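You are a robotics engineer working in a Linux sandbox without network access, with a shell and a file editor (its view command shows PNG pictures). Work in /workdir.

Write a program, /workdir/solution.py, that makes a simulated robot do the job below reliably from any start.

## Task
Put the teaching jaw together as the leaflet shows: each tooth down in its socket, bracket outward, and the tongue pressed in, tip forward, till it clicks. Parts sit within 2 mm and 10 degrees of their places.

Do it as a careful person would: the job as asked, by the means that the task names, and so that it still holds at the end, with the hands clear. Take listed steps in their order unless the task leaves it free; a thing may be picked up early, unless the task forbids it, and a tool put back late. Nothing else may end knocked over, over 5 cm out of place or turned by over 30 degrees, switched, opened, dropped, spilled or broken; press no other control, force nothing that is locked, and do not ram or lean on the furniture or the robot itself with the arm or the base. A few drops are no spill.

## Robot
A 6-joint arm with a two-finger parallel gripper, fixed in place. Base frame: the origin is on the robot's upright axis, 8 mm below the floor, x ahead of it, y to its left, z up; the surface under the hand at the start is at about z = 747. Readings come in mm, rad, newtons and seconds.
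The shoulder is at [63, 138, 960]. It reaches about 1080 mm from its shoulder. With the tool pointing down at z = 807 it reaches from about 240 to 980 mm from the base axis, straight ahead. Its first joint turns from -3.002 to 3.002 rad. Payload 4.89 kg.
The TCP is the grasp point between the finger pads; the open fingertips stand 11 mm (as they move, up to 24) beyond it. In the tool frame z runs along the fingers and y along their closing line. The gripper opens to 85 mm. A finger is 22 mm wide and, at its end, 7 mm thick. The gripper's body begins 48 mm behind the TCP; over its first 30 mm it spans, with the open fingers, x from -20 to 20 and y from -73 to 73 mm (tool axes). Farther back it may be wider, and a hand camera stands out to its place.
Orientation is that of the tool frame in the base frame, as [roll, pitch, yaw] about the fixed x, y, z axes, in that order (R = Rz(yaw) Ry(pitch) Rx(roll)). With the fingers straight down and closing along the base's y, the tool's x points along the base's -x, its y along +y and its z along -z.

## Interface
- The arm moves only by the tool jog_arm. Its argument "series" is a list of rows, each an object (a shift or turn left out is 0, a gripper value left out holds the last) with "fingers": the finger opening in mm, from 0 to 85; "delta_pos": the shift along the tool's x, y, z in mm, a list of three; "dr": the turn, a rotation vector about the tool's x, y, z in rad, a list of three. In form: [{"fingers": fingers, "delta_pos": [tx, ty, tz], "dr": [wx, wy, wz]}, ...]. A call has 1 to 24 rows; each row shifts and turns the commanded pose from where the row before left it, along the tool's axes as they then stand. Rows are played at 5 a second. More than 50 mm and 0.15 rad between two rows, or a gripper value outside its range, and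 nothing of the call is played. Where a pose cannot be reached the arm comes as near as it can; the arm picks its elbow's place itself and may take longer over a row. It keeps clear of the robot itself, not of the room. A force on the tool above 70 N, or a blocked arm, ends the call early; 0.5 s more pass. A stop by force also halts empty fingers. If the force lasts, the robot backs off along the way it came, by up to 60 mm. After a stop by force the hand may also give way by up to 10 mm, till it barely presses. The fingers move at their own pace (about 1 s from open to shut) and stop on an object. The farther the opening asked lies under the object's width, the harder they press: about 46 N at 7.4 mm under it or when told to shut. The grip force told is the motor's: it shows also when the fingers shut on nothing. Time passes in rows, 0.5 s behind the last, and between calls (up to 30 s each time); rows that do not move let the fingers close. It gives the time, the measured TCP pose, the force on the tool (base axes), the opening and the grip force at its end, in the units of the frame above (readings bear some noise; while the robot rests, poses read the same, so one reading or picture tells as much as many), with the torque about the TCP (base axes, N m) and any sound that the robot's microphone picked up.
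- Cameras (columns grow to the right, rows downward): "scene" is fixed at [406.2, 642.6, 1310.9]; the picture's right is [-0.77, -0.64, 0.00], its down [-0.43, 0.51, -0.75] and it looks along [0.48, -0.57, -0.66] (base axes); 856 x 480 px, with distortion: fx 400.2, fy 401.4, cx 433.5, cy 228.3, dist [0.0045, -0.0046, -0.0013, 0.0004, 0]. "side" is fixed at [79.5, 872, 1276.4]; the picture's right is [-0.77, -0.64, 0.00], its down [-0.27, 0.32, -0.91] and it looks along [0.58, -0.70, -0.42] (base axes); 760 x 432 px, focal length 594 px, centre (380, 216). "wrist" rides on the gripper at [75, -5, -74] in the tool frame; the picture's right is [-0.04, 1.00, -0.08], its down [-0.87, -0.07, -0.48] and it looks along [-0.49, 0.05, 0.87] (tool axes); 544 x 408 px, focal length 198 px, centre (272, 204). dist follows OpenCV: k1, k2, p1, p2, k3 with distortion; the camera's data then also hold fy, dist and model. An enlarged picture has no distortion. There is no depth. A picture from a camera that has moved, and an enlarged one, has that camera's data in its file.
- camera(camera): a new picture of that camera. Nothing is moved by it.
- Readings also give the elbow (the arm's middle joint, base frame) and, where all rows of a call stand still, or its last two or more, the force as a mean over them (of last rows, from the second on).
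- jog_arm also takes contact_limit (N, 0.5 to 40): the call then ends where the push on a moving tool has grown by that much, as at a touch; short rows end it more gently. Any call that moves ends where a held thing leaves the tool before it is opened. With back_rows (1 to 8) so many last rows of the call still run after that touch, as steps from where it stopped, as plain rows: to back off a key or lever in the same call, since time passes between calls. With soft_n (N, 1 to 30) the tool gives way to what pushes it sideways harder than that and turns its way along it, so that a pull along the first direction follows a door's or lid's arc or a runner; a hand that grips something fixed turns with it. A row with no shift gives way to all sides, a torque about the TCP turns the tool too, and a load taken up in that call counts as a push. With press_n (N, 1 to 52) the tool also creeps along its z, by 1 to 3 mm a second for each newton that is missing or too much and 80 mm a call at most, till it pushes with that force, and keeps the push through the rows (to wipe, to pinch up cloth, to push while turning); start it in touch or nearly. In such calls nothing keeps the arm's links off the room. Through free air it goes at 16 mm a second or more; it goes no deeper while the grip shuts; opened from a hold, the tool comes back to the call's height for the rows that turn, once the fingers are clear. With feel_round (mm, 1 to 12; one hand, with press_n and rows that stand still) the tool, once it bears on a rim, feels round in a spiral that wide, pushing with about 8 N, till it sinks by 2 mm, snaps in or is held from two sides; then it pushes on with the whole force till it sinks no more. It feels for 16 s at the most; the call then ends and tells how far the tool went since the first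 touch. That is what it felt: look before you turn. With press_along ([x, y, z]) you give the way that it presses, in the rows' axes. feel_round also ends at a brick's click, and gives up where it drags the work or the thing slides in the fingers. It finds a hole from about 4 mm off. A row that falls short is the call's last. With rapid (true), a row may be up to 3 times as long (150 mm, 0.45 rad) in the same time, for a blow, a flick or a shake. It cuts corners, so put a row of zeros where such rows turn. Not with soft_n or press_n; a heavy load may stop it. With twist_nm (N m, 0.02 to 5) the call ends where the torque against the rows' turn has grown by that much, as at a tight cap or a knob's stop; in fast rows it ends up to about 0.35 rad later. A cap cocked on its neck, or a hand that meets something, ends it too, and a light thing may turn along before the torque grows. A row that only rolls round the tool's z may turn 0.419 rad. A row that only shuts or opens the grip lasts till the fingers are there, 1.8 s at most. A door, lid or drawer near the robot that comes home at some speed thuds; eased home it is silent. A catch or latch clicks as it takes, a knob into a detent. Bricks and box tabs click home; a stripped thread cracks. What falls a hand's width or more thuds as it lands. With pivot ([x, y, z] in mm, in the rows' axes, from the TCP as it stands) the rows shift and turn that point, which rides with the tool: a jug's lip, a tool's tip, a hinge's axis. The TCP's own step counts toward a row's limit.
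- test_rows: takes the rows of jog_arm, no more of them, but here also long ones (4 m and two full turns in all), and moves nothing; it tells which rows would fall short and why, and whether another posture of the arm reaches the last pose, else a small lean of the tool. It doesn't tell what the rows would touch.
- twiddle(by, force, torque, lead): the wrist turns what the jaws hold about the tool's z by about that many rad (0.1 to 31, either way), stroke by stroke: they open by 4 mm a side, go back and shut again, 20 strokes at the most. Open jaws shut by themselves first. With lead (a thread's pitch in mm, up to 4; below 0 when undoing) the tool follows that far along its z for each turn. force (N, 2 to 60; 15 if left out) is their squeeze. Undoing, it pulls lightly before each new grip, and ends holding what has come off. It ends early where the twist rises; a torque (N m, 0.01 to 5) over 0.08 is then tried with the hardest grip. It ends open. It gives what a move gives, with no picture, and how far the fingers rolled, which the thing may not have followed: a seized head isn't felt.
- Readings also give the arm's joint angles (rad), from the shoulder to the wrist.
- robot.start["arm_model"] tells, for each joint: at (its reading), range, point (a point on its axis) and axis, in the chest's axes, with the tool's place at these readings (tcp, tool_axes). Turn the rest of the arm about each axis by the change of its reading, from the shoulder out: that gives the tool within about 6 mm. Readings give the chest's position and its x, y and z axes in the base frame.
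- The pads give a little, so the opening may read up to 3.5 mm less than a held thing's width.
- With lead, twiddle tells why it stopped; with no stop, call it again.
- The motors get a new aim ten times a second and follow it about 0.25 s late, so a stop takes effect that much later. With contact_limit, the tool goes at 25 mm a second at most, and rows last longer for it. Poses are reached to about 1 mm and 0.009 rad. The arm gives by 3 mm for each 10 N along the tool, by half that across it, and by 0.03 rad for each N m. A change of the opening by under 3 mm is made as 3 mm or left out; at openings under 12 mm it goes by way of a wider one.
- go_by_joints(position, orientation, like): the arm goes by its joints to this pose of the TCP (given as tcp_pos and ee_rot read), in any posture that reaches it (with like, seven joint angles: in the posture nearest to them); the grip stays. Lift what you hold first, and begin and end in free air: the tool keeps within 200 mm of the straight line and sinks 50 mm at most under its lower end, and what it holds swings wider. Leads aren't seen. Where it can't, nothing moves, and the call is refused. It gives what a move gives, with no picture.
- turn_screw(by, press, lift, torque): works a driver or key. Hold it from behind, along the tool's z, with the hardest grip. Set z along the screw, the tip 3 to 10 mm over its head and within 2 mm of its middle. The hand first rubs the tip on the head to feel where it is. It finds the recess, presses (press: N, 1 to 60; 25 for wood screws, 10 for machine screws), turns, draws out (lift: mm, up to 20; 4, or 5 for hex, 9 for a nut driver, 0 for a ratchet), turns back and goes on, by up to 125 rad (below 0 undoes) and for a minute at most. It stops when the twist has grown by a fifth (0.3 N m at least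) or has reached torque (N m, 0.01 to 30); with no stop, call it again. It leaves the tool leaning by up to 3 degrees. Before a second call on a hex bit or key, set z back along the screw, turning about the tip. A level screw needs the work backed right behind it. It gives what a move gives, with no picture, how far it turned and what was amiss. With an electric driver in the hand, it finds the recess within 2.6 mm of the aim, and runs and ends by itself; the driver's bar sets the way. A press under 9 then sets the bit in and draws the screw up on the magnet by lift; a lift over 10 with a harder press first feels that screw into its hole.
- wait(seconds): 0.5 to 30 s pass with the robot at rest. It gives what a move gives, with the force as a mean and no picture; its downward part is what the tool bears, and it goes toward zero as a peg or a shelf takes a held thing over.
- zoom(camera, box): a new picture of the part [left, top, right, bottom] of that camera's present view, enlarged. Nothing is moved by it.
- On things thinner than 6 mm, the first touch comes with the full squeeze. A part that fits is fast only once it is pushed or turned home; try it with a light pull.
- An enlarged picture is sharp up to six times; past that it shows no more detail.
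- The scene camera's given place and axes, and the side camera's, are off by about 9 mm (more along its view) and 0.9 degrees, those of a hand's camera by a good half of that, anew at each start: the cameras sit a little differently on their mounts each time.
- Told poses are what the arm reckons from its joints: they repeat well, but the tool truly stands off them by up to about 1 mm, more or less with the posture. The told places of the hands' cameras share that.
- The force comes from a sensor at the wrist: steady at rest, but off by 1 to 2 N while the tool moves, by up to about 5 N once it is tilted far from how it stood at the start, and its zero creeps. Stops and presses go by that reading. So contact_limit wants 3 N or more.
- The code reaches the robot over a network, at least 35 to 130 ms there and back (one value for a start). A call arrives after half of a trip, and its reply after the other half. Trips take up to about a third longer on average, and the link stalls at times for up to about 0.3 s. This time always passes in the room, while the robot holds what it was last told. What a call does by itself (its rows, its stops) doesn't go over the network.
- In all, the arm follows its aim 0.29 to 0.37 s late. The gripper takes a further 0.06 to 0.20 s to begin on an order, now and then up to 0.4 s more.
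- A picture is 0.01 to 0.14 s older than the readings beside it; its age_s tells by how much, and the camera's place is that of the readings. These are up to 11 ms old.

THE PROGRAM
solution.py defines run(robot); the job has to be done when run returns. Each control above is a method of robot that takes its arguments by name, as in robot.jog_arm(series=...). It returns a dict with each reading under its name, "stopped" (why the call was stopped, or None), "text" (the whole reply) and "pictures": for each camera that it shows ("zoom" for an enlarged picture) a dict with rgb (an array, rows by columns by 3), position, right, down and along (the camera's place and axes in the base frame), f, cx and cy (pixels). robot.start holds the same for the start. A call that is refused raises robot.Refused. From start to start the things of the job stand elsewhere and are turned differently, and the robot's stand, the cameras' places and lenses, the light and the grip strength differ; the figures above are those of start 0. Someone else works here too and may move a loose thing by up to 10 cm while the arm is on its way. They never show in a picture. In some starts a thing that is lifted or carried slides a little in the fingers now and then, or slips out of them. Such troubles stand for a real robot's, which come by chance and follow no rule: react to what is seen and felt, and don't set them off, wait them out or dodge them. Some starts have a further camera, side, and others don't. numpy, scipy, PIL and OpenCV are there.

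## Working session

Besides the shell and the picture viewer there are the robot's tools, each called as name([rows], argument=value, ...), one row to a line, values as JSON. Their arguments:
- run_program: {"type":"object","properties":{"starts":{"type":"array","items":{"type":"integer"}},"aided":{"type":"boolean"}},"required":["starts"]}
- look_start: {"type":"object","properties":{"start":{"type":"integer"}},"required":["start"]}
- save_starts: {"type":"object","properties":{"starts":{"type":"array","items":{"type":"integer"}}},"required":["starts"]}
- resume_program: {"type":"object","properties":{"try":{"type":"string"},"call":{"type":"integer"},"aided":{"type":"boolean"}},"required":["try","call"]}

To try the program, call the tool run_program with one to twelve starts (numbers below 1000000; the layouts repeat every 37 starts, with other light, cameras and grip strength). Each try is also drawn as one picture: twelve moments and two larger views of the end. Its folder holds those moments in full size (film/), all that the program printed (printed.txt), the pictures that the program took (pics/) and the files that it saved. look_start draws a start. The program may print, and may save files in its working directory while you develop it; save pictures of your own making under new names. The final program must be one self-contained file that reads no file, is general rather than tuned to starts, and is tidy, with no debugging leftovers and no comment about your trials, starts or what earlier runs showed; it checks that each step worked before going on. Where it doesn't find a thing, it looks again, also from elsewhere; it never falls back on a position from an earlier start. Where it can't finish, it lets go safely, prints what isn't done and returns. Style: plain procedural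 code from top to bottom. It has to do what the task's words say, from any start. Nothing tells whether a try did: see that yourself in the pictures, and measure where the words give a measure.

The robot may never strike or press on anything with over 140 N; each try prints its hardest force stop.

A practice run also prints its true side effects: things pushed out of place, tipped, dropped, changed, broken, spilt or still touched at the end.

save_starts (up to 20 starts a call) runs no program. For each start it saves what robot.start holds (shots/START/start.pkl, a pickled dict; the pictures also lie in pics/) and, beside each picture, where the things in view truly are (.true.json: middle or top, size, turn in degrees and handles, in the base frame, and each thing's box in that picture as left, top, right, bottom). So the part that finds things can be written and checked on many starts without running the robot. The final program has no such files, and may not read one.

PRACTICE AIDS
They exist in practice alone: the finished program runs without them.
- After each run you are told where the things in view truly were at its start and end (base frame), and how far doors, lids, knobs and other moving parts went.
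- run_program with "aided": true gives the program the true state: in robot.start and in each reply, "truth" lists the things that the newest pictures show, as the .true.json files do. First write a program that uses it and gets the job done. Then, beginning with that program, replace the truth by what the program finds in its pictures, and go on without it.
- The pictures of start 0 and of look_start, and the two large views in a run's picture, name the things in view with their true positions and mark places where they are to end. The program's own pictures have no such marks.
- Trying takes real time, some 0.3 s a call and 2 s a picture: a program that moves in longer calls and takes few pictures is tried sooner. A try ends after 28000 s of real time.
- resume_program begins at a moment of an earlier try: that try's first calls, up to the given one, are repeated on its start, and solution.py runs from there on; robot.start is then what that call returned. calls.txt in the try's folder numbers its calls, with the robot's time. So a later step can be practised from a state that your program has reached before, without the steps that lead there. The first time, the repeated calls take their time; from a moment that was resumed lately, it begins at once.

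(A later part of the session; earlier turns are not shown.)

```bash
cd /workdir && cat src/p1_geom.py src/p2_parts.py src/p3_arm.py
```

```text
"""Put the teaching jaw together: the teeth from the back to the front, then the tongue.

The hand camera is calibrated on the jaw's sockets. Every part is then measured by fitting
its shape to pictures: where it rests, in the fingers, and at last in its seat.
Lengths are in mm, angles in rad, poses are 4 x 4 matrices in the base frame.
"""
from types import SimpleNamespace as Record

import cv2
import numpy as np
from scipy.ndimage import gaussian_filter
from scipy.optimize import least_squares, minimize
from scipy.spatial.transform import Rotation

S = Record()  # what is known of the robot and the table at present


class Setback(Exception):
    """A step did not work out."""


# ---------------------------------------------------------------- geometry

UP = np.array([0.0, 0.0, 1.0])
DOWN = np.diag([-1.0, 1.0, -1.0])  # the tool's axes with the fingers straight down


def norm(v):
    return np.linalg.norm(v, axis=-1)


def unit(v):
    v = np.asarray(v, float)
    return v / np.maximum(norm(v), 1e-9)[..., None]


def wrap(angle):
    return (angle + np.pi) % (2 * np.pi) - np.pi


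def heading(v):
    return np.arctan2(v[1], v[0])


def flat(angle):
    return np.array([np.cos(angle), np.sin(angle), 0.0])


def rot(v):
    v = np.array(v, float)
    return cv2.Rodrigues(v)[0] if v.ndim == 1 else Rotation.from_rotvec(v).as_matrix()


def rot_x(angle):
    return rot(np.multiply.outer(angle, [1, 0, 0]))


def rot_y(angle):
    return rot(np.multiply.outer(angle, [0, 1, 0]))


def rot_z(angle):
    return rot(np.multiply.outer(angle, [0, 0, 1]))


def turn_of(R):
    return Rotation.from_matrix(R).as_rotvec()


def swing(a, b):
    """The least turn that takes direction a to direction b."""
    axis = np.cross(a, b)
    return rot(unit(axis) * np.arctan2(norm(axis), np.sum(a * b, -1))[..., None])


def pose(R, p):
    R, p = np.asarray(R), np.asarray(p)
    T = np.zeros(np.broadcast_shapes(R.shape[:-2], p.shape[:-1]) + (4, 4))
    T[..., :3, :3], T[..., :3, 3], T[..., 3, 3] = R, p, 1
    return T


def moved(T, shift):
    return pose(T[..., :3, :3], T[..., :3, 3] + shift)


def inv(T):
    return np.linalg.inv(T)


def apply(T, points):
    """Points given in the frame T (or in each of a stack of frames), in the outer frame."""
    shift = T[:3, 3] if T.ndim == 2 else T[:, None, :3, 3]
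    return np.asarray(points, float) @ np.swapaxes(T[..., :3, :3], -1, -2) + shift


def oval(a, b, power, count=24):
    """A level ring of points between an ellipse (power 2) and a rectangle."""
    t = np.linspace(0, 2 * np.pi, count, endpoint=False)
    r = (abs(np.cos(t)) ** power + abs(np.sin(t)) ** power) ** (-1 / power)
    return np.column_stack([a * r * np.cos(t), b * r * np.sin(t), 0 * t])


def grid(*axes):
    return np.stack(np.meshgrid(*axes, indexing="ij"), -1).reshape(-1, len(axes)).astype(float)


# ---------------------------------------------------------------- the kit

# The parts at full size, in the leaflet's order. A part's frame has z up and its origin
# where the root begins; the bracket, or the tongue's tip, is toward -y.
# crown rings: z, half width, front, back, squareness; root rings: z, half width, half depth.
KIT = {
    "small molar": dict(
        crown=[(0, 11.9, -11.4, 11.4, 3), (3.8, 13.1, -12.9, 12.9, 3.6),
               (8.9, 14.6, -13.8, 13.8, 3.4), (14.2, 15, -13.7, 13.6, 3.1),
               (18.1, 13.9, -12.6, 12.4, 3.3), (21.4, 11.7, -10.8, 10.5, 4.5),
               (23.9, 8.4, -7.6, 7.4, 4)],
        root=[(0, 11.9, 11.4), (-8, 10, 10), (-26.6, 6.3, 3)], squareness=3,
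        bracket=(-15.6, 11.3)),
    "large molar": dict(
        crown=[(0, 14.1, -13.1, 13.1, 3), (2.4, 14.7, -14.6, 14.6, 3.7),
               (8.1, 17.3, -15.8, 15.8, 3.2), (14.3, 17.5, -15.8, 15.8, 3.1),
               (18.2, 16.5, -14.3, 14.2, 3.4), (22.2, 13.8, -12.5, 12.1, 4.3),
               (24.7, 9.9, -8.3, 7.8, 3.7)],
        root=[(0, 14.1, 13.1), (-8.2, 11.6, 11.7), (-26.5, 7.4, 3.3)], squareness=3,
        bracket=(-17.4, 11)),
    "premolar": dict(
        crown=[(0, 7.7, -9.9, 9.9, 2.2), (3.4, 9, -12, 12, 2.2), (8.7, 9.8, -12.4, 12.4, 2.4),
               (16.4, 10.8, -11.7, 11.7, 2.3), (19.5, 10.1, -11.2, 11.1, 2.2),
               (23.7, 6, -10.1, 9.9, 2.5), (26.3, 1.1, -8.3, 8.3, 3.4)],
        root=[(0, 7.7, 9.9), (-24.5, 3.7, 5.2), (-26.8, 1.9, 2.6)], squareness=2.2,
        bracket=(-13.8, 12.1)),
    "canine": dict(
        crown=[(0, 7.4, -9.6, 9.6, 2.2), (5.1, 9.3, -11.4, 11.4, 2.1),
               (12.1, 10.1, -11.2, 11.2, 2.1), (18.8, 10.8, -10.3, 9.3, 2),
               (24.7, 9.8, -8.6, 6.1, 2.1), (29.7, 6.6, -6.7, 2.7, 2.2),
               (34.6, 1.3, -4.4, -1.8, 2.2)],
        root=[(0, 7.4, 9.6), (-24.9, 4, 5), (-27.3, 1, 1.3)], squareness=2.2,
        bracket=(-13.1, 15.7)),
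    "incisor": dict(
        crown=[(0, 5.4, -8, 8, 2.2), (3.9, 6, -9.6, 9.5, 2.5), (10.5, 6.9, -8.9, 9.1, 2.5),
               (14.6, 7.3, -8.2, 7.8, 3.3), (20.5, 8.2, -6.8, 4.6, 2.8),
               (26.2, 8.4, -4.8, 0.8, 3.4), (28.8, 7.9, -3.9, -1.2, 3.4)],
        root=[(0, 5.4, 8), (-24.4, 3.1, 4.3), (-26.8, 1.2, 2)], squareness=2.2,
        bracket=(-11.1, 13)),
    "tongue": dict(
        crown=[(0, 23.6, -45.5, 46, 2.4), (3, 25.3, -47, 47.3, 2.3), (9, 25.8, -47.6, 47.7, 2.3),
               (15, 25.7, -47, 47, 2.3), (19.9, 24.2, -43.4, 44.5, 2.3),
               (24.9, 19.9, -24, 34.6, 2.4), (27.5, 11, 0, 25, 2.3)],
        root=[(0, 7.6, 19), (-11.8, 6.3, 17.5)], squareness=5, flare=0.0064),
}

# One half of the arch, in the jaw's frame (z = 0 at the sockets' rims):
# part, x, y, turn in degrees, the rim's half width, half depth and squareness.
SOCKETS = [("incisor", 9.62, -70.70, 11.4, 7.0, 9.4, 2.2),
           ("incisor", 27.44, -63.40, 31.9, 7.0, 9.4, 2.2),
           ("canine", 43.84, -49.30, 47.4, 9.2, 10.9, 2.1),
           ("premolar", 57.67, -29.75, 60.0, 9.2, 11.3, 2.2),
           ("premolar", 67.74, -7.98, 69.5, 9.2, 11.3, 2.2),
           ("large molar", 76.12, 21.57, 78.3, 15.3, 14.25, 3.0),
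           ("small molar", 80.45, 56.15, 87.1, 13.25, 12.6, 3.0)]
JAW_HEIGHT, MOUTH_DEPTH, CHAMFER = 51.8, 17.0, 1.23
SEATS = [Record(kind=kind, T=pose(rot_z(side * np.radians(turn)), [side * x, y, 0]), rim=rim)
         for kind, x, y, turn, *rim in SOCKETS for side in (1, -1)]
SEATS.append(Record(kind="tongue", T=moved(np.eye(4), [0, 27.8, -16.3]), rim=(9.7, 21.05, 4.5)))
RACK_HEIGHT = 35.7
TOLERANCE, ARM_ERROR = 1.8, 1.0
LEAFLET_SIZE, LEAFLET_LEAN = np.array([400.0, 285.0]), np.radians(30)
CROWN, ROOT, BRACKET, FLESH = range(4)  # the colours that are told apart


def skin_of(rings):
    """Points about 2 mm apart in height on the surface through the rings."""
    bands = [np.linspace(a, b, int(abs(b[0, 2] - a[0, 2]) / 2.5) + 1, endpoint=False)
             for a, b in zip(rings, rings[1:])]
    return np.vstack(bands + [rings[-1:]]).reshape(-1, 3)


def model_of(crown, root, squareness, bracket=None, flare=0):
    """A part at this kit's size: the convex pieces that a camera sees, and its skin."""
    count = 32 if bracket else 64
    crown = np.array([oval(a, (back - front) / 2, power, count) + [0, (front + back) / 2, z]
                      for z, a, front, back, power in crown])
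    crown[..., 0] *= 1 + flare * crown[..., 1]
    crown *= S.size
    root = S.size * np.array([oval(a, b, squareness, 32) + z * UP for z, a, b in root])
    pieces, upper = {FLESH: np.vstack(crown)}, skin_of(crown)
    if bracket:
        plate = oval(5.1, 5.1, 3.5, 16)[:, [0, 2, 1]] + [0, *bracket]
        pieces = {CROWN: np.vstack(crown), ROOT: np.vstack(root),
                  BRACKET: S.size * np.vstack([plate + [0, 0.2, 0], plate + [0, 1.5, 0]])}
        upper = np.vstack([upper, pieces[BRACKET]])
    top = crown[-1, 0, 2]
    return Record(pieces=pieces, crown=upper, skin=np.vstack([upper, skin_of(root)]), top=top,
                  middle=0.45 * top * UP, depth=-root[-1, 0, 2], view=45 if bracket else 72)


def rims(inset=0.0, depth=0.0, count=24):
    """The rims of all seats, in the jaw's frame."""
    return S.size * np.array([
        apply(s.T, oval(s.rim[0] - inset, s.rim[1] - inset, s.rim[2], count) - depth * UP)
        for s in SEATS])


def arch(front, rear, back, z):
    """A line round the arch, `front` to `rear` outside the sockets' middles."""
    half = [[x, y, z] + out * flat(np.radians(turn - 90))
            for out, (_, x, y, turn, *_) in zip(np.linspace(front, rear, 7), SOCKETS)]
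    half = np.array(half + [[half[-1][0], back, z]])
    return apply(S.jaw, S.size * np.vstack([half[::-1] * [-1, 1, 1], half]))


def gum_hull():
    return np.vstack([arch(17, 22, 80, -41), arch(12, 17, 76, -3)])


def seat_pose(seat):
    T = SEATS[seat].T
    return S.jaw @ pose(T[:3, :3], S.size * T[:3, 3])


def empty_seats(kind=None):
    taken = [part.seat for part in S.parts]
    return [i for i, seat in enumerate(SEATS) if i not in taken and kind in (None, seat.kind)]


def middle_of(part):
    return apply(part.T, S.models[part.kind].middle)


def loose(kind=None):
    return [part for part in S.parts if part.seat is None and kind in (None, part.kind)]


def bare_skin(kind, T):
    """The points of a part's skin that are not down in a hole."""
    return apply(T, S.models[kind].crown if sunk(kind, T) else S.models[kind].skin)


def other_than(part):
    return [other for other in S.parts if other is not part]


# ---------------------------------------------------------------- the arm's shape

UPPER_ARM, FOREARM, SIDESTEP, WRIST, HAND = 425.0, 392.0, 134.0, 100.0, 242.0
JOINT_LIMITS = np.array([(-2.5, -0.9, 0.16, -1.1, 0.3, -3), (2.5, 1.75, 2.75, 4.7, 2.84, 3)])
CRUISE = 100.0  # height over the table that clears everything but the leaflet


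def tool_at(q):
    """The tool's pose for each row of six joint angles."""
    base = rot_z(q[:, 0])
    upper, fore = base @ rot_y(q[:, 1]), base @ rot_y(q[:, 1] + q[:, 2])
    wrist = fore @ rot_y(-q[:, 3])
    R = wrist @ rot_x(np.pi / 2 - q[:, 4]) @ rot_z(-q[:, 5]) @ DOWN
    return pose(R, S.shoulder + UPPER_ARM * upper[..., 2] + FOREARM * fore[..., 2]
                + SIDESTEP * base[..., 1] + WRIST * wrist[..., 0] + HAND * R[..., 2])


def joints_for(Ts):
    """Joint angles for a stack of tool poses; one out of reach has a straight elbow."""
    R = Ts[:, :3, :3]
    p = Ts[:, :3, 3] - HAND * R[..., 2] - S.shoulder
    base = heading(p.T) - np.arcsin(SIDESTEP / np.maximum(norm(p[:, :2]), SIDESTEP))
    back = rot_z(-base)
    R, p = back @ R, np.einsum("nij,nj->ni", back, p)
    pitch, side = np.arctan2(-R[:, 0, 2], -R[:, 2, 2]), np.arcsin(R[:, 1, 2].clip(-1, 1))
    out, up = p[:, 0] - WRIST * np.cos(pitch), p[:, 2] + WRIST * np.sin(pitch)
    bend = (out ** 2 + up ** 2 - UPPER_ARM ** 2 - FOREARM ** 2) / (2 * UPPER_ARM * FOREARM)
    elbow = np.arccos(bend.clip(-1, 1))
    lift = np.arctan2(out, up) - np.arctan2(np.sin(elbow), UPPER_ARM / FOREARM + np.cos(elbow))
    rest = rot_x(-side) @ rot_y(-pitch) @ R @ DOWN
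    return np.column_stack([base, lift, elbow, lift + elbow - pitch, np.pi / 2 - side,
                            -heading(rest[:, :, 0].T)])


def reachable(Ts):
    q = joints_for(Ts)
    return np.all((q > JOINT_LIMITS[0]) & (q < JOINT_LIMITS[1]), 1) & (Ts[:, 2, 2] < -0.2)


def tip_reach(opening):
    """How far the fingertips stand beyond the TCP."""
    return np.interp(opening, [0, 20, 30, 55, 70, 85], [24.3, 24.4, 23.9, 20.3, 16.5, 11])


# Balls (x, y, z, radius) that outline a finger, from the middle of its tip's inner edge.
FINGER = np.vstack([
    grid([-8.5, -4, 0, 4, 8.5], [0, 7], [0], [0]),
    grid([-11, 11], [0, 7], [-2.5, -6, -10, -15, -21, -28, -35], [0]),
    grid([-8, 0, 8], [13], [-7, -14, -24], [0]),
    grid([-16, 0, 16], [3, 12], [-42], [4]),
    grid([-11, 11], [20], [-44], [4]),
    grid([-11, 0, 11], [29], [-49], [4]),
    grid([-14, 14], [2, 28], [-62], [7])])
PALM = np.vstack([
    grid([0], [-50, 0, 50], [-72], [24]), [(-40, 0, -100, 20)],
    grid([0], [0], [-125, -160], [42]), grid([0], [0], [-200, -250], [52])])


def arm_balls(Ts, opening, every=1):
    """Centres and radii of balls that outline the hand, the wrist and the forearm."""
    opening = np.broadcast_to(opening, len(Ts))
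    shift = np.column_stack([0 * opening, opening / 2, tip_reach(opening), 0 * opening])
    finger = FINGER[::every] + shift[:, None]
    camera = [[*apply(S.eye, [0, 0, -16]), 23], [55, 0, -125, 20]]
    fixed = np.tile(np.vstack([PALM, camera]), (len(Ts), 1, 1))
    hand = np.hstack([finger, finger * [-1, -1, 1, 1], fixed])
    q = joints_for(Ts)
    base = rot_z(q[:, 0])
    fore = (base @ rot_y(q[:, 1] + q[:, 2]))[..., 2]
    end = S.shoulder + UPPER_ARM * (base @ rot_y(q[:, 1]))[..., 2] + FOREARM * fore
    arm = [end + d * base[..., 1] for d in (SIDESTEP, 86, 38, -10)]
    arm += [end - d * fore for d in (55, 110, 180)]
    arm.append(1.25 * arm[0] - 0.25 * (Ts[:, :3, 3] - HAND * Ts[:, :3, 2]))
    return (np.hstack([apply(Ts, hand[..., :3]), np.stack(arm, 1)]),
            np.r_[hand[0, :, 3], [47] * len(arm)])


def leaflet_gap(centres, radii):
    """How far each set of balls is from the leaflet."""
    if S.leaflet is None:
        return np.full(centres.shape[:-2], np.inf)
    p = apply(inv(S.leaflet.T), centres)
    width, height = LEAFLET_SIZE * S.leaflet.size
    out = np.stack([-p[..., 0], abs(p[..., 1]) - width / 2 - 5, p[..., 2] - height - 5], -1)
    return (norm(np.maximum(out, 0)) - radii).min(-1)


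def headroom(Ts):
    """By how much the arm and its load are in free air at each pose."""
    centres, radii = arm_balls(Ts, S.opening if S.held else 55, 4)
    if S.held:
        load = apply(Ts @ S.in_hand, S.models[S.held.kind].skin[::-13])
        centres, radii = np.hstack([centres, load]), np.r_[radii, np.zeros(load.shape[1])]
    lowest = (centres[..., 2] - radii).min(1)
    return np.minimum(lowest - S.table - CRUISE, leaflet_gap(centres, radii) - 35)


# ---------------------------------------------------------------- moving

def note(reply):
    R = Rotation.from_euler("xyz", reply["ee_rot"]).as_matrix()
    S.tool = pose(R, reply["tcp_pos"])
    S.opening, S.force = reply["opening"], np.array(reply["force"])
    S.heard += " " + str(reply.get("heard", ""))
    if S.held:
        S.held.T = S.tool @ S.in_hand


def play(rows, **guard):
    """Plays rows; tells whether a touch that was asked for ended them."""
    for i in range(0, len(rows), 24):
        try:
            reply = S.robot.jog_arm(series=rows[i:i + 24], **guard)
        except S.robot.Refused as refusal:
            raise Setback(f"a move was refused: {refusal}")
        note(reply)
        stop = reply["stopped"]
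        if stop and guard and "left the tool" not in stop:
            return True
        if stop:
            raise Setback(stop)
    return False


def rows_through(path):
    rows = []
    for a, b in zip(path, path[1:]):
        step = inv(a) @ b
        rows.append({"delta_pos": step[:3, 3].tolist(), "dr": turn_of(step[:3, :3]).tolist()})
    return rows


def line(a, b, step):
    """Poses along the straight way from a to b."""
    shift, turn = b[:3, 3] - a[:3, 3], turn_of(b[:3, :3] @ a[:3, :3].T)
    t = np.linspace(0, 1, int(max(norm(shift) / step, norm(turn) / 0.1)) + 2)[:, None]
    return pose(rot(t * turn) @ a[:3, :3], a[:3, 3] + t * shift)


def sweep(a, b):
    """Poses on the way from a to b on which all joints turn evenly."""
    qa, qb = joints_for(np.array([a, b]))
    fine = tool_at(np.linspace(qa, qb, 21))
    steps = inv(fine[:-1]) @ fine[1:]
    count = 20 * max(norm(steps[:, :3, 3]).max() / (35 if S.held else 46),
                     norm(turn_of(steps[:, :3, :3])).max() / 0.14)
    return tool_at(np.linspace(qa, qb, int(count) + 2))


def glide(T, step=15, **guard):
    return play(rows_through(line(S.tool, T, step)), **guard)


def raised(T, height):
    """The pose that much higher, drawn in as far as the arm's reach demands."""
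    inward = flat(heading(S.shoulder - T[:3, 3]))
    Ts = moved(T, height * UP + np.arange(0, 300, 2)[:, None] * inward)
    return Ts[np.argmax(joints_for(Ts)[:, 2] > 0.1)]


def rise(height):
    glide(raised(S.tool, height))


def travel(T, fingers=None):
    """Goes up into free air, over, and down to the pose."""
    ends = np.array([S.tool, T])
    for extra in (0, 15, 35, 60, 100, 150, 220):
        a, b = (raised(end, max(extra - room, 0)) for end, room in zip(ends, headroom(ends)))
        way = sweep(a, b)
        if headroom(way).min() > -8:
            break
    else:
        raise Setback("there is no free way for the arm")
    over = rows_through(way)
    if fingers is not None:
        over[0]["fingers"] = float(fingers)
    pause = rows_through([T, T])
    play(rows_through(line(S.tool, a, 30)) + over + pause + rows_through(line(b, T, 30)))
    if norm(S.tool[:3, 3] - T[:3, 3]) > 12:
        raise Setback("the arm fell short of its aim")


def set_fingers(opening):
    play([{"fingers": float(np.clip(opening, 0, 85))}])
```

```bash
cd /workdir && cat src/p8_plan.py
```

```text
# ---------------------------------------------------------------- planning

REGRASP_COST = 8.0
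GYRATION = 14.0  # how far from its middle a lying part bears on the table


def pinch(points, firm):
    """The width, its middle and a cost for each set of points, given from the fingertips.

    Only the first `firm` points, those of the crown, give a good hold.
    """
    beyond = np.maximum(abs(points[..., 0]) - 11, abs(points[..., 2] + 18) - 18)
    sides = np.array([points[..., 1], -points[..., 1]])
    inner, held, outer = (np.where(beyond < margin, sides, -99) for margin in (-3.5, -0.5, 2.5))
    ends = held.max(-1)
    width = ends.sum(0)
    touch = np.exp((held - ends[..., None]).clip(-9, 0) / 0.4)
    spots = np.einsum("snp,npk->snk", touch / touch.sum(-1, keepdims=True), points[..., ::2])
    skew = norm(spots[0] - spots[1]) / np.maximum(width, 1)
    wedge, brink = (outer.max(-1).sum(0) - width) / 6, (width - inner.max(-1).sum(0)) / 6
    holds = (skew < 0.45) & (wedge < 0.4) & (brink < 1) & (width > 9) & (width < 76)
    cost = (20 * skew ** 2 + 10 * wedge + 6 * np.minimum(brink, 0.6)
            + 25 * ramp(width - held[..., :firm].max(-1).sum(0), 0, 2))
    return width, (ends[0] - ends[1]) / 2, np.where(holds, cost, np.inf)


def grasps(part):
    """Tool poses with a level closing line that hold the part, its widths there, and costs."""
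    skin, crown = bare_skin(part.kind, part.T), apply(part.T, S.models[part.kind].crown)
    foot = np.r_[middle_of(part)[:2], crown[:, 2].min()]
    upright = abs(part.T[2, 2]) > 0.7
    along = heading(part.T[:, 1 if upright or part.kind == "tongue" else 2])
    pitch, lift, aside = grid(np.linspace(-1.14, 1.14, 13), [1.3, 2.5, 5, 8, 12, 16],
                              [-30, -22, -14, -7, -3, 0, 3, 7, 14, 22, 30]).T
    found = []
    for yaw in along + np.arange(18) * np.pi / 18:
        R = rot_z(yaw) @ rot_y(pitch) @ DOWN
        tips = (foot + np.outer(aside - 7 * np.sin(pitch), flat(yaw))
                + np.outer(lift + 9.7 * abs(np.sin(pitch)), UP))
        width, middle, cost = pinch((skin - tips[:, None]) @ R, len(crown))
        x, y, z = abs(R[0, :, 1] @ part.T[:3, :3])
        cost += 3 * np.arccos(min(max(x, y), 1)) + 0.5 * x + 1.5 * pitch ** 2 + 0.06 * abs(aside)
        Ts = pose(R, tips + middle[:, None] * R[..., 1] - tip_reach(width - 3)[:, None] * R[..., 2])
        good = np.isfinite(cost)
        for flip in (np.eye(4), np.diag([-1, -1, 1, 1])):
            found.append((Ts[good] @ flip, width[good], cost[good]))
    return map(np.concatenate, zip(*found))


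def tightness(gap):
    return np.where(gap < 0, np.inf, np.interp(gap, [0, 1, 2, 5], [12, 3, 1, 0]))


def insertions(kind, in_hand, width, room):
    """Where a part may be let go over its seats (seat, height), and the costs for each hold."""
    heights = [0] if kind == "tongue" else S.size * np.array([5, 9, 13, 17, 21])
    options = [(seat, height) for seat in empty_seats(kind) for height in heights]
    costs = []
    for seat, height in options:
        Ts = moved(seat_pose(seat), height * UP) @ inv(in_hand)
        gap = np.minimum(clearance(room, Ts, width - 1), clearance(room, Ts, width + 6))
        gap[~reachable(moved(Ts, (40 - height) * UP))] = -1
        costs.append(tightness(gap) + 5 * (1 + Ts[:, 2, 2]) + (height / 12) ** 2)
    return options, np.array(costs)


def best_grasp(part):
    """The grasp that has room at the part and, if it can be, at the part's seat too."""
    room = room_map(S.parts)
    Ts, width, cost = grasps(part)
    cost[~reachable(moved(Ts, 15 * UP))] = np.inf
    spares = np.array([5.5, 8, 14])
    tight = np.array([tightness(clearance(room, Ts, width + spare)) for spare in spares])
    cost += tight.min(0) + 3 * ramp((Ts @ S.eye)[:, 2, 3] - S.table, 70, 30)
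    for T in S.failed:
        cost += 4 * ramp(norm(Ts[:, :3, 3] - T[:3, 3]), 12, 0) * (Ts[:, :3, 1] @ T[:3, 1]) ** 8
    order = np.argsort(cost)[:np.isfinite(cost).sum()]
    best = None
    for batch in (order[i:i + 200] for i in range(0, len(order), 200)):
        if best and cost[batch[0]] > best.cost:
            break
        onward = insertions(part.kind, inv(Ts[batch]) @ part.T, width[batch], room)[1].min(0)
        total = cost[batch] + np.minimum(onward, REGRASP_COST * (1 + S.detours))
        i = batch[total.argmin()]
        if not best or total.min() < best.cost:
            best = Record(T=Ts[i], width=width[i], cost=total.min(), risk=cost[i],
                          opening=width[i] + spares[tight[:, i].argmin()])
    return best


def touches(point):
    """Tool poses that set the shut fingers' lowest edge level on the point, and their costs."""
    yaw, lean, roll = grid(heading(point - S.shoulder) + np.arange(24) * np.pi / 12,
                           [0, 0.15, 0.3, 0.4, *np.arange(0.5, 0.95, 0.04)],
                           np.arange(4) * np.pi / 2).T
    R = rot_z(yaw) @ rot_y(lean) @ rot_z(roll) @ DOWN
    edge = tip_reach(0) * UP - np.sign(R[:, 2].round(3)) * [10, 7, 0]
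    Ts = pose(R, point - np.einsum("nij,nj->ni", R, edge))
    good = reachable(Ts) & reachable(moved(Ts, 12 * UP))
    return Ts[good], (10 * lean + 0.1 * abs(joints_for(Ts)[:, 5]))[good]


def finger_ends(Ts):
    return apply(Ts, grid([-11, -4, 4, 11], [-8, -3, 3, 8], tip_reach(0) - np.array([0, 4, 9])))


def pushes(aim, room, heights):
    """Ways for the shut fingers to go through the aim, from beside the lump that is there."""
    found, (poses, effort) = [], touches(aim)
    for way in map(flat, np.arange(0, 6.2, 0.26) if len(poses) else []):
        cost = 0.2 * effort + 2 * abs(way @ poses[:, :3, :2]).min(1)
        Ts, cost = poses[np.argsort(cost)[:150]], np.sort(cost)[:150]
        tips, backs = finger_ends(Ts) + 2 * UP, np.arange(50, 0, -1)
        hits = [(height_at(heights, tips - back * way) > tips[..., 2]).any(1) for back in backs]
        Ts = moved(Ts, -np.outer(backs[np.argmax(hits, 0)] + 1.5, way))
        Ts, cost = Ts[np.any(hits, 0)], cost[np.any(hits, 0)]
        for length in (0, 12, 18, 26, 40, 62):
            tight = tightness(clearance(room, moved(Ts, length * way), 0))
            Ts, cost = Ts[np.isfinite(tight)], (cost + 0.2 * tight)[np.isfinite(tight)]
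            if length and len(cost):
                found.append(Record(T=Ts[cost.argmin()], shift=length * way, cost=cost.min()))
    return found


def slides(skin, heights, ways, astray):
    """How a lying part moves under each push, if the fingers pass that far to the side."""
    steps = np.array([way.shift / 40 for way in ways])
    tips = finger_ends(moved(np.array([way.T for way in ways]), astray * np.cross(UP, unit(steps))))
    centre, motions = skin.mean(0), np.tile(np.eye(4), (len(ways), 1, 1))
    slopes = np.dstack(np.gradient(gaussian_filter(1.0 * (heights > 0), 4)) + (0 * heights,))
    for k in range(40):
        local = apply(inv(motions), tips + k * steps[:, None])
        inside = height_at(heights, local) > local[..., 2]
        contact = np.average(local, 1, np.dstack([inside + 1e-6] * 3))
        step, normal = np.einsum("ni,nij->nj", steps, motions[:, :3, :3]), unit(slopes[cells_of(contact)])
        lever = np.cross(UP, contact - centre) / GYRATION
        force = unit(normal + unit(step))
        torque = np.sum(lever * force, 1)
        give = np.sum(normal * (force + torque[:, None] * lever), 1).clip(0.5)
        amount = inside.any(1) * np.sum(normal * step, 1).clip(0) / give
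        R = rot_z(amount * torque / GYRATION)
        motions = motions @ pose(R, centre + amount[:, None] * force - R @ centre)
    return motions


def best_push(part):
    """The push after which a lying part is easiest to grasp; None if there is no push."""
    room, skin = room_map(other_than(part)), bare_skin(part.kind, part.T)
    heights = np.where(height_map([part]) > S.ground, height_map([part]), 0)
    foot, axis = np.r_[skin.mean(0)[:2], skin[:, 2].min()], flat(heading(part.T[:, 2]))
    ways = [way for along, height in grid([0, 7, -8, 14, 21, -18], [3, 7, 10])
            for way in pushes(foot + along * axis + height * UP, room, heights)]
    if not ways:
        return None
    Ts, width, cost = grasps(part)
    good = np.argsort(cost)[:900:5]
    level = ((skin[:, 2] - S.table) // 2 + 1).astype(int).clip(0, len(room) - 1)
    motions = np.vstack([slides(skin, heights, ways, astray) for astray in (-2.5, 2.5)])
    for way, motion in zip(ways + ways, motions):
        gaps = room[(level, *cells_of(apply(motion, skin)))] / 2
        risks = cost[good] + tightness(clearance(room, motion @ Ts[good], width[good] + 8))
        out = (apply(motion, foot) - S.shoulder) * [1, 1, 0]
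        crosswise = norm(np.cross(motion[:3, :3] @ axis, unit(out)))
        way.cost += (-4 * np.log(np.exp(-risks / 4).sum() + 0.05) + 100 * np.mean(gaps == 0)
                     - 0.2 * min(gaps.min(), 35) + 0.1 * max(norm(out) + 60 * crosswise, 950))
    return min(ways, key=lambda way: way.cost)


def free_place():
    """A place on the bare table near the jaw, well within reach."""
    centre = S.corner + [*np.divide(MAP_SHAPE, 2), 0]
    pic = look(centre - 130 * flat(heading(centre)), 200, UP, 400)
    bare = (norm(cv2.blur(pic.hue, (5, 5)) - S.table_hue) < 0.15) & np.isfinite(pic.light)
    bare = (from_above([pic], [bare], 0)[0] > 0.5) & (height_map(other_than(S.held)) == 0)
    space = cv2.distanceTransform(bare.astype(np.uint8), cv2.DIST_L2, 5)
    spots = centre + grid(np.arange(-240, 60, 5), np.arange(-250, 251, 5), [0])
    merit = (np.minimum(space[cells_of(spots)], 95) - 0.05 * norm(spots - centre)
             - 0.3 * np.maximum(abs(norm((spots - S.shoulder)[:, :2]) - 570) - 90, 0))
    return spots[merit.argmax()]


def resting_pose(part):
    """A tool pose that sets the held part on the table, ready for a better grasp."""
    spot = free_place()
    yaw, pitch = grid(np.arange(0, 6.2, 0.2), np.linspace(-1.14, 1.14, 25)).T
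    Ts = pose(rot_z(yaw) @ rot_y(pitch) @ DOWN, spot)
    skin = apply(Ts @ S.in_hand, S.models[part.kind].skin[::5])
    fingers = arm_balls(Ts, S.opening)[0][:, :len(FINGER), 2].min(1)
    Ts = moved(Ts, spot - np.c_[skin.mean(1)[:, :2], np.minimum(skin[..., 2].min(1), fingers - 1)])
    axis = (Ts @ S.in_hand)[:, :3, 2]
    cost = tightness(clearance(room_map(other_than(part)), Ts, S.opening + 12)) + pitch ** 2
    cost += 3 * ramp((Ts @ S.eye)[:, 2, 3] - S.table, 70, 30)
    if part.kind == "tongue":
        cost += 10 * np.arccos(axis[:, 2].clip(-1, 1))
    else:
        cost += 10 * abs(axis[:, 2] - 0.14) + 2 * abs(axis @ flat(heading(spot)))
    if not np.isfinite(cost.min()):
        raise Setback("there is no place to lay a part down")
    return Ts[cost.argmin()]
```

```bash
cd /workdir && cat src/p9_do.py src/p10_run.py
```

```text
# ---------------------------------------------------------------- handling the parts

def lower(T, step=4):
    """Goes to the pose, stopping at a touch; tells how much too high the hand ends."""
    glide(T, step, contact_limit=7)
    return S.tool[2, 3] - T[2, 3]


def holding():
    return S.held is not None and S.opening > S.squeeze + 2.5


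def let_go():
    S.held = None
    set_fingers(S.opening + 8)
    glide(raised(S.tool, 40), 8)


def glance(part):
    pic = photo(middle_of(part), S.models[part.kind].view)
    classify(pic)
    return pic


def offset(kind, T, place):
    """How far a part at T is shifted and turned from a place."""
    middle = S.models[kind].middle
    return apply(T, middle) - apply(place, middle), norm(turn_of(T[:3, :3] @ place[:3, :3].T))


def pick(part, grasp):
    """Takes the part and lifts it."""
    hover = raised(grasp.T, max(S.table + 110 - grasp.T[2, 3], 45))
    travel(hover, grasp.opening)
    pic = glance(part)
    blank(pic, other_than(part))
    seen = fit([pic], part.kind, part.T, (2, 2, 0.1, 0.01, 0.01, 0.05))
    shift, turn = offset(part.kind, seen, part.T)
    if agreement([pic], part.kind, seen) < 0.5 or norm(shift) > 2.5 or turn > 0.15:
        S.parts = other_than(part)
        again = measure(middle_of(part), [part.kind])
        if not again or norm(middle_of(again) - middle_of(part)) > 2:
            return False
        part, shift = again, middle_of(again) - middle_of(part)
        travel(hover, grasp.opening)
    T = moved(grasp.T, shift * [0.5, 0.5, 0])
    S.failed.append(T)
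    if lower(raised(T, 35), 5) > 4 or lower(T) > 2.5:
        raise Setback(f"the hand met something on its way to the {part.kind}")
    S.squeeze = max(grasp.width - 10, 0)
    set_fingers(S.squeeze)
    S.held, S.in_hand = part, inv(grasp.T) @ part.T
    glide(raised(S.tool, 36), 5)
    if not holding():
        raise Setback(f"the fingers missed the {part.kind}")
    S.failed.pop()
    return True


def check_hold(part):
    """Measures how the part sits in the fingers; tells whether that is much as it was.

    A crown lies in the fingers' shadow, so a tooth is measured by its root.
    """
    pic, model = glance(part), S.models[part.kind]
    if ROOT in model.pieces:
        red, blue = np.moveaxis(pic.hue - S.white, -1, 0)
        root = ramp(blue, -0.1, -0.2) * ramp(red + blue, 0.4, 0.25) + 0 * pic.light
        pic.maps[..., ROOT], pic.maps[..., CROWN] = root, 1 - root
        near_root = apply(part.T, np.vstack([model.pieces[ROOT] + d for d in grid(*[[-8, 8]] * 3)]))
        pic.maps[~covered(pic, [near_root])] = pic.maps[..., BRACKET] = np.nan
    ray = unit(middle_of(part) - camera_of(pic)[:3, 3])
    aslant = unit(np.cross(ray, S.tool[:3, 1]))
    axes = np.column_stack([ray, np.cross(aslant, ray), aslant])
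    seen = fit([pic], part.kind, part.T, (0.1, 0.2, 0.6, 0.02, 0.02, 0.005), axes)
    shift, turn = offset(part.kind, seen, part.T)
    part.T, S.in_hand = seen, inv(S.tool) @ seen
    return norm(shift) < 2.5 and turn < 0.12


def check_jaw():
    """Makes sure of where the jaw stands; gives a picture of it."""
    pic = look(S.jaw[:3, 3], 115, UP, 230)
    if not fit_jaw([pic], S.jaw, False):
        find_jaw()
        pic = look(S.jaw[:3, 3], 115, UP, 230)
    S.ground = height_map([])
    return pic


def check_seated():
    """Makes sure that no seated part has come out again."""
    pic = check_jaw()
    classify(pic)
    blank(pic, loose())
    for part in (part for part in S.parts if part.seat is not None):
        core = (bare_skin(part.kind, part.T) + middle_of(part)) / 2
        shown = sample(pic.maps, project(pic, core))[:, list(S.models[part.kind].pieces)].sum(1)
        if np.mean(shown < 0.3) > 0.7:
            S.busy = part
            raise Setback(f"a seated {part.kind} no longer shows")


def jaw_unmoved(seat):
    """Whether the sockets round the seat show where they were, past the held part."""
    pic = photo(seat_pose(seat)[:3, 3], 90)
    pic.light[covered(pic, [apply(S.held.T, S.models[S.held.kind].skin)])] = np.nan
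    return match_jaw(pic, S.jaw, 2, 1)[0] > 0.1


def hover_over_seat(part):
    """Holds the part over the seat with most room; gives the seat and the height to let go at."""
    room = room_map(other_than(part))
    for _ in range(4):
        options, costs = insertions(part.kind, S.in_hand[None], S.opening + 1.5, room)
        if not np.isfinite(costs.min()):
            break
        seat, height = options[costs.argmin()]
        travel(raised(seat_pose(seat) @ inv(S.in_hand), 72))
        if check_hold(part):
            return seat, height
    return None, None


def insert(part):
    """Lowers the held part into a seat of its kind and lets go; gives that seat, or None."""
    depth = S.models[part.kind].depth
    for sidestep in (0, 4, -4):
        seat, height = hover_over_seat(part)
        if seat is not None and (sidestep > 0 or not jaw_unmoved(seat)):
            check_jaw()
            seat, height = hover_over_seat(part)
        if seat is None:
            break
        T = seat_pose(seat) @ inv(S.in_hand)
        T = moved(T, sidestep * np.cross(T[:3, 1], UP))
        glide(raised(T, 68))
        if lower(moved(T, (depth + 8) * UP), 5) < 3:
            if height + lower(moved(T, height * UP), 2.5) < depth - 4:
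                let_go()
                return seat
        glide(raised(S.tool, 40), 8)
    return None


def lay_down(part):
    """Sets the held part on the table and measures how it has come to rest."""
    T = resting_pose(part)
    travel(raised(T, 85))
    if lower(moved(T, 15 * UP), 5) > 3:
        raise Setback("the hand met something over the table")
    lower(T, 2.5)
    let_go()
    S.parts = other_than(part)
    measure(middle_of(part), [part.kind])


def press(part, force):
    """Pushes on the part's top with shut fingers, up to that force; tells whether it clicked."""
    Ts, cost = touches(apply(part.T, S.models[part.kind].top * UP))
    cost += tightness(clearance(room_map(other_than(part)), Ts, 0))
    if not np.isfinite(cost).any():
        return False
    T = Ts[np.argmin(cost + abs(Ts[:, :3, 0] @ part.T[:3, 0]))]
    travel(raised(T, 25), 0)
    S.heard, idle = "", S.force[2]
    if lower(moved(T, 5 * UP), 5) < 3:
        lower(moved(T, -11 * UP), 1.5)
    for _ in range(30):
        if "snap" in S.heard or S.force[2] - idle > force or S.tool[2, 3] < T[2, 3] - 10:
            break
        glide(moved(S.tool, -1.5 * UP))
    glide(raised(S.tool, 50), 6)
    return "snap" in S.heard


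def push(part, way):
    """Slides a part that cannot be grasped well into the open."""
    travel(raised(way.T, 75), 0)
    if lower(raised(way.T, 25), 5) < 3 and lower(way.T, 2.5) < 6:
        glide(moved(S.tool, way.shift), 4, contact_limit=4)
    glide(raised(S.tool, 45), 8)
    S.parts = other_than(part)
    measure(middle_of(part) + 0.6 * way.shift, [part.kind])


def inspect(part, seat):
    """Measures a part in or near the seat; tells by how far it misses it."""
    place, model = seat_pose(seat), S.models[part.kind]
    spot, outward = apply(place, model.middle), -place[:3, 1]
    pics = close_looks(spot, other_than(part), [UP + 0.9 * outward, UP - 0.6 * outward], model.view)
    seen = best_fit(pics, part.kind, spot, place[:3, :3] @ rot_z([0, np.pi]), 2)
    shift, turn = offset(part.kind, seen.T, place)
    part.T = seen.T
    if seen.score < 0.4 or turn > np.radians(10):
        return np.inf
    return max(abs(shift[2]), norm(shift) - ARM_ERROR)


def settle(part, seat):
    """Checks a part that is in its seat, and presses it home where it needs that."""
    miss = inspect(part, seat)
    if part.kind == "tongue" and miss < 6:
        S.clicked = press(part, 56) or S.clicked
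        miss = inspect(part, seat) if S.clicked else np.inf
    elif TOLERANCE < miss < 12:
        press(part, 12)
        miss = inspect(part, seat)
    if miss > TOLERANCE:
        raise Setback(f"the {part.kind} did not go home")
    part.seat, part.T = seat, seat_pose(seat)


def seat_under(part):
    """The empty seat in which a loose part already stands, if any."""
    for seat in empty_seats(part.kind):
        shift, turn = offset(part.kind, part.T, seat_pose(seat))
        if norm(shift) < 4 and turn < np.radians(10):
            return seat
    return None


def urgency(part):
    """Parts that have fallen on the jaw come first, then those that need room at the seat."""
    failures = sum(norm(T[:3, 3] - middle_of(part)) < 40 for T in S.failed)
    return failures // 3, norm(middle_of(part) - S.jaw[:3, 3]) > 110, sunk(part.kind, part.T)


def fill_seat(kind):
    """Brings one part of this kind into its seat, or else a step nearer to that."""
    if not loose(kind):
        raise Setback(f"no loose {kind} was found")
    S.busy = part = min(loose(kind), key=urgency)
    seat = seat_under(part)
    if seat is None or S.tried.count(seat) % 3 == 2:
        grasp = best_grasp(part)
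        awkward = not grasp or grasp.risk > 8 + 3 * S.detours
        way = awkward and not sunk(kind, part.T) and best_push(part)
        if way or not grasp:
            S.detours += 1
            S.failed.append(part.T)
            if not way:
                raise Setback(f"the hand cannot get at a loose {kind}")
            return push(part, way)
        if not pick(part, grasp):
            return None
        S.busy = part = S.held
        S.clicked, seat = False, insert(part)
        if seat is None:
            S.detours += 1
            return lay_down(part)
    S.tried.append(seat)
    settle(part, seat)
    S.busy, S.detours = None, 0
    return check_seated()


def free_hand():
    """Leaves the hand empty and in free air."""
    try:
        note(S.robot.wait(seconds=1))
        if holding():
            lay_down(S.held)
    except Setback:
        if holding():
            lower(moved(S.tool, (S.table - S.tool[2, 3]) * UP), 5)
            let_go()
    S.held = None
    rise(max(-headroom(S.tool[None])[0], 0) + 10)


# ---------------------------------------------------------------- the job

def wake(robot):
    """Takes the robot's measures from its first readings."""
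    vars(S).update(robot=robot, parts=[], racks=[], held=None, busy=None, heard="", leaflet=None,
                   jaw=None, white=None, surveys=0, detours=0, failed=[], tried=[], clicked=False,
                   mount=np.eye(4), shoulder=np.zeros(3), size=0.95, table=742.0)
    note(robot.start)
    joints = np.delete(robot.start["joint angles"], 2)
    S.shoulder = S.tool[:3, 3] - tool_at(joints[None])[0, :3, 3]
    S.lens = robot.camera(camera="wrist")["pictures"]["wrist"]
    S.eye = inv(S.tool) @ told_pose(S.lens)


def take_stock():
    """Finds the jaw and every part that is not known yet."""
    S.parts = other_than(S.busy)
    if S.white is None:
        find_jaw()
        S.models = {kind: model_of(**shape) for kind, shape in KIT.items()}
        S.corner = np.r_[S.jaw[:2, 3] - np.divide(MAP_SHAPE, 2), S.table]
    else:
        check_jaw()
    for _ in range(3):
        survey()
        if not any(map(lack, KIT)):
            break


def run(robot):
    wake(robot)
    in_order, setbacks = False, 0
    for _ in range(90):
        to_do = [kind for kind in KIT if empty_seats(kind)]
        if not to_do or setbacks > 16:
            break
        try:
            if not in_order:
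                free_hand()
                take_stock()
            fill_seat(to_do[0])
            in_order = True
        except Setback as setback:
            print(f"Looking again, since {setback}.")
            in_order, setbacks = False, setbacks + 1
    try:
        free_hand()
    except Setback as setback:
        print(f"The hand could not be drawn back: {setback}.")
    left = [SEATS[seat].kind for seat in empty_seats()]
    print("Not in place: " + ", ".join(left) if left else "The jaw is put together.")
```

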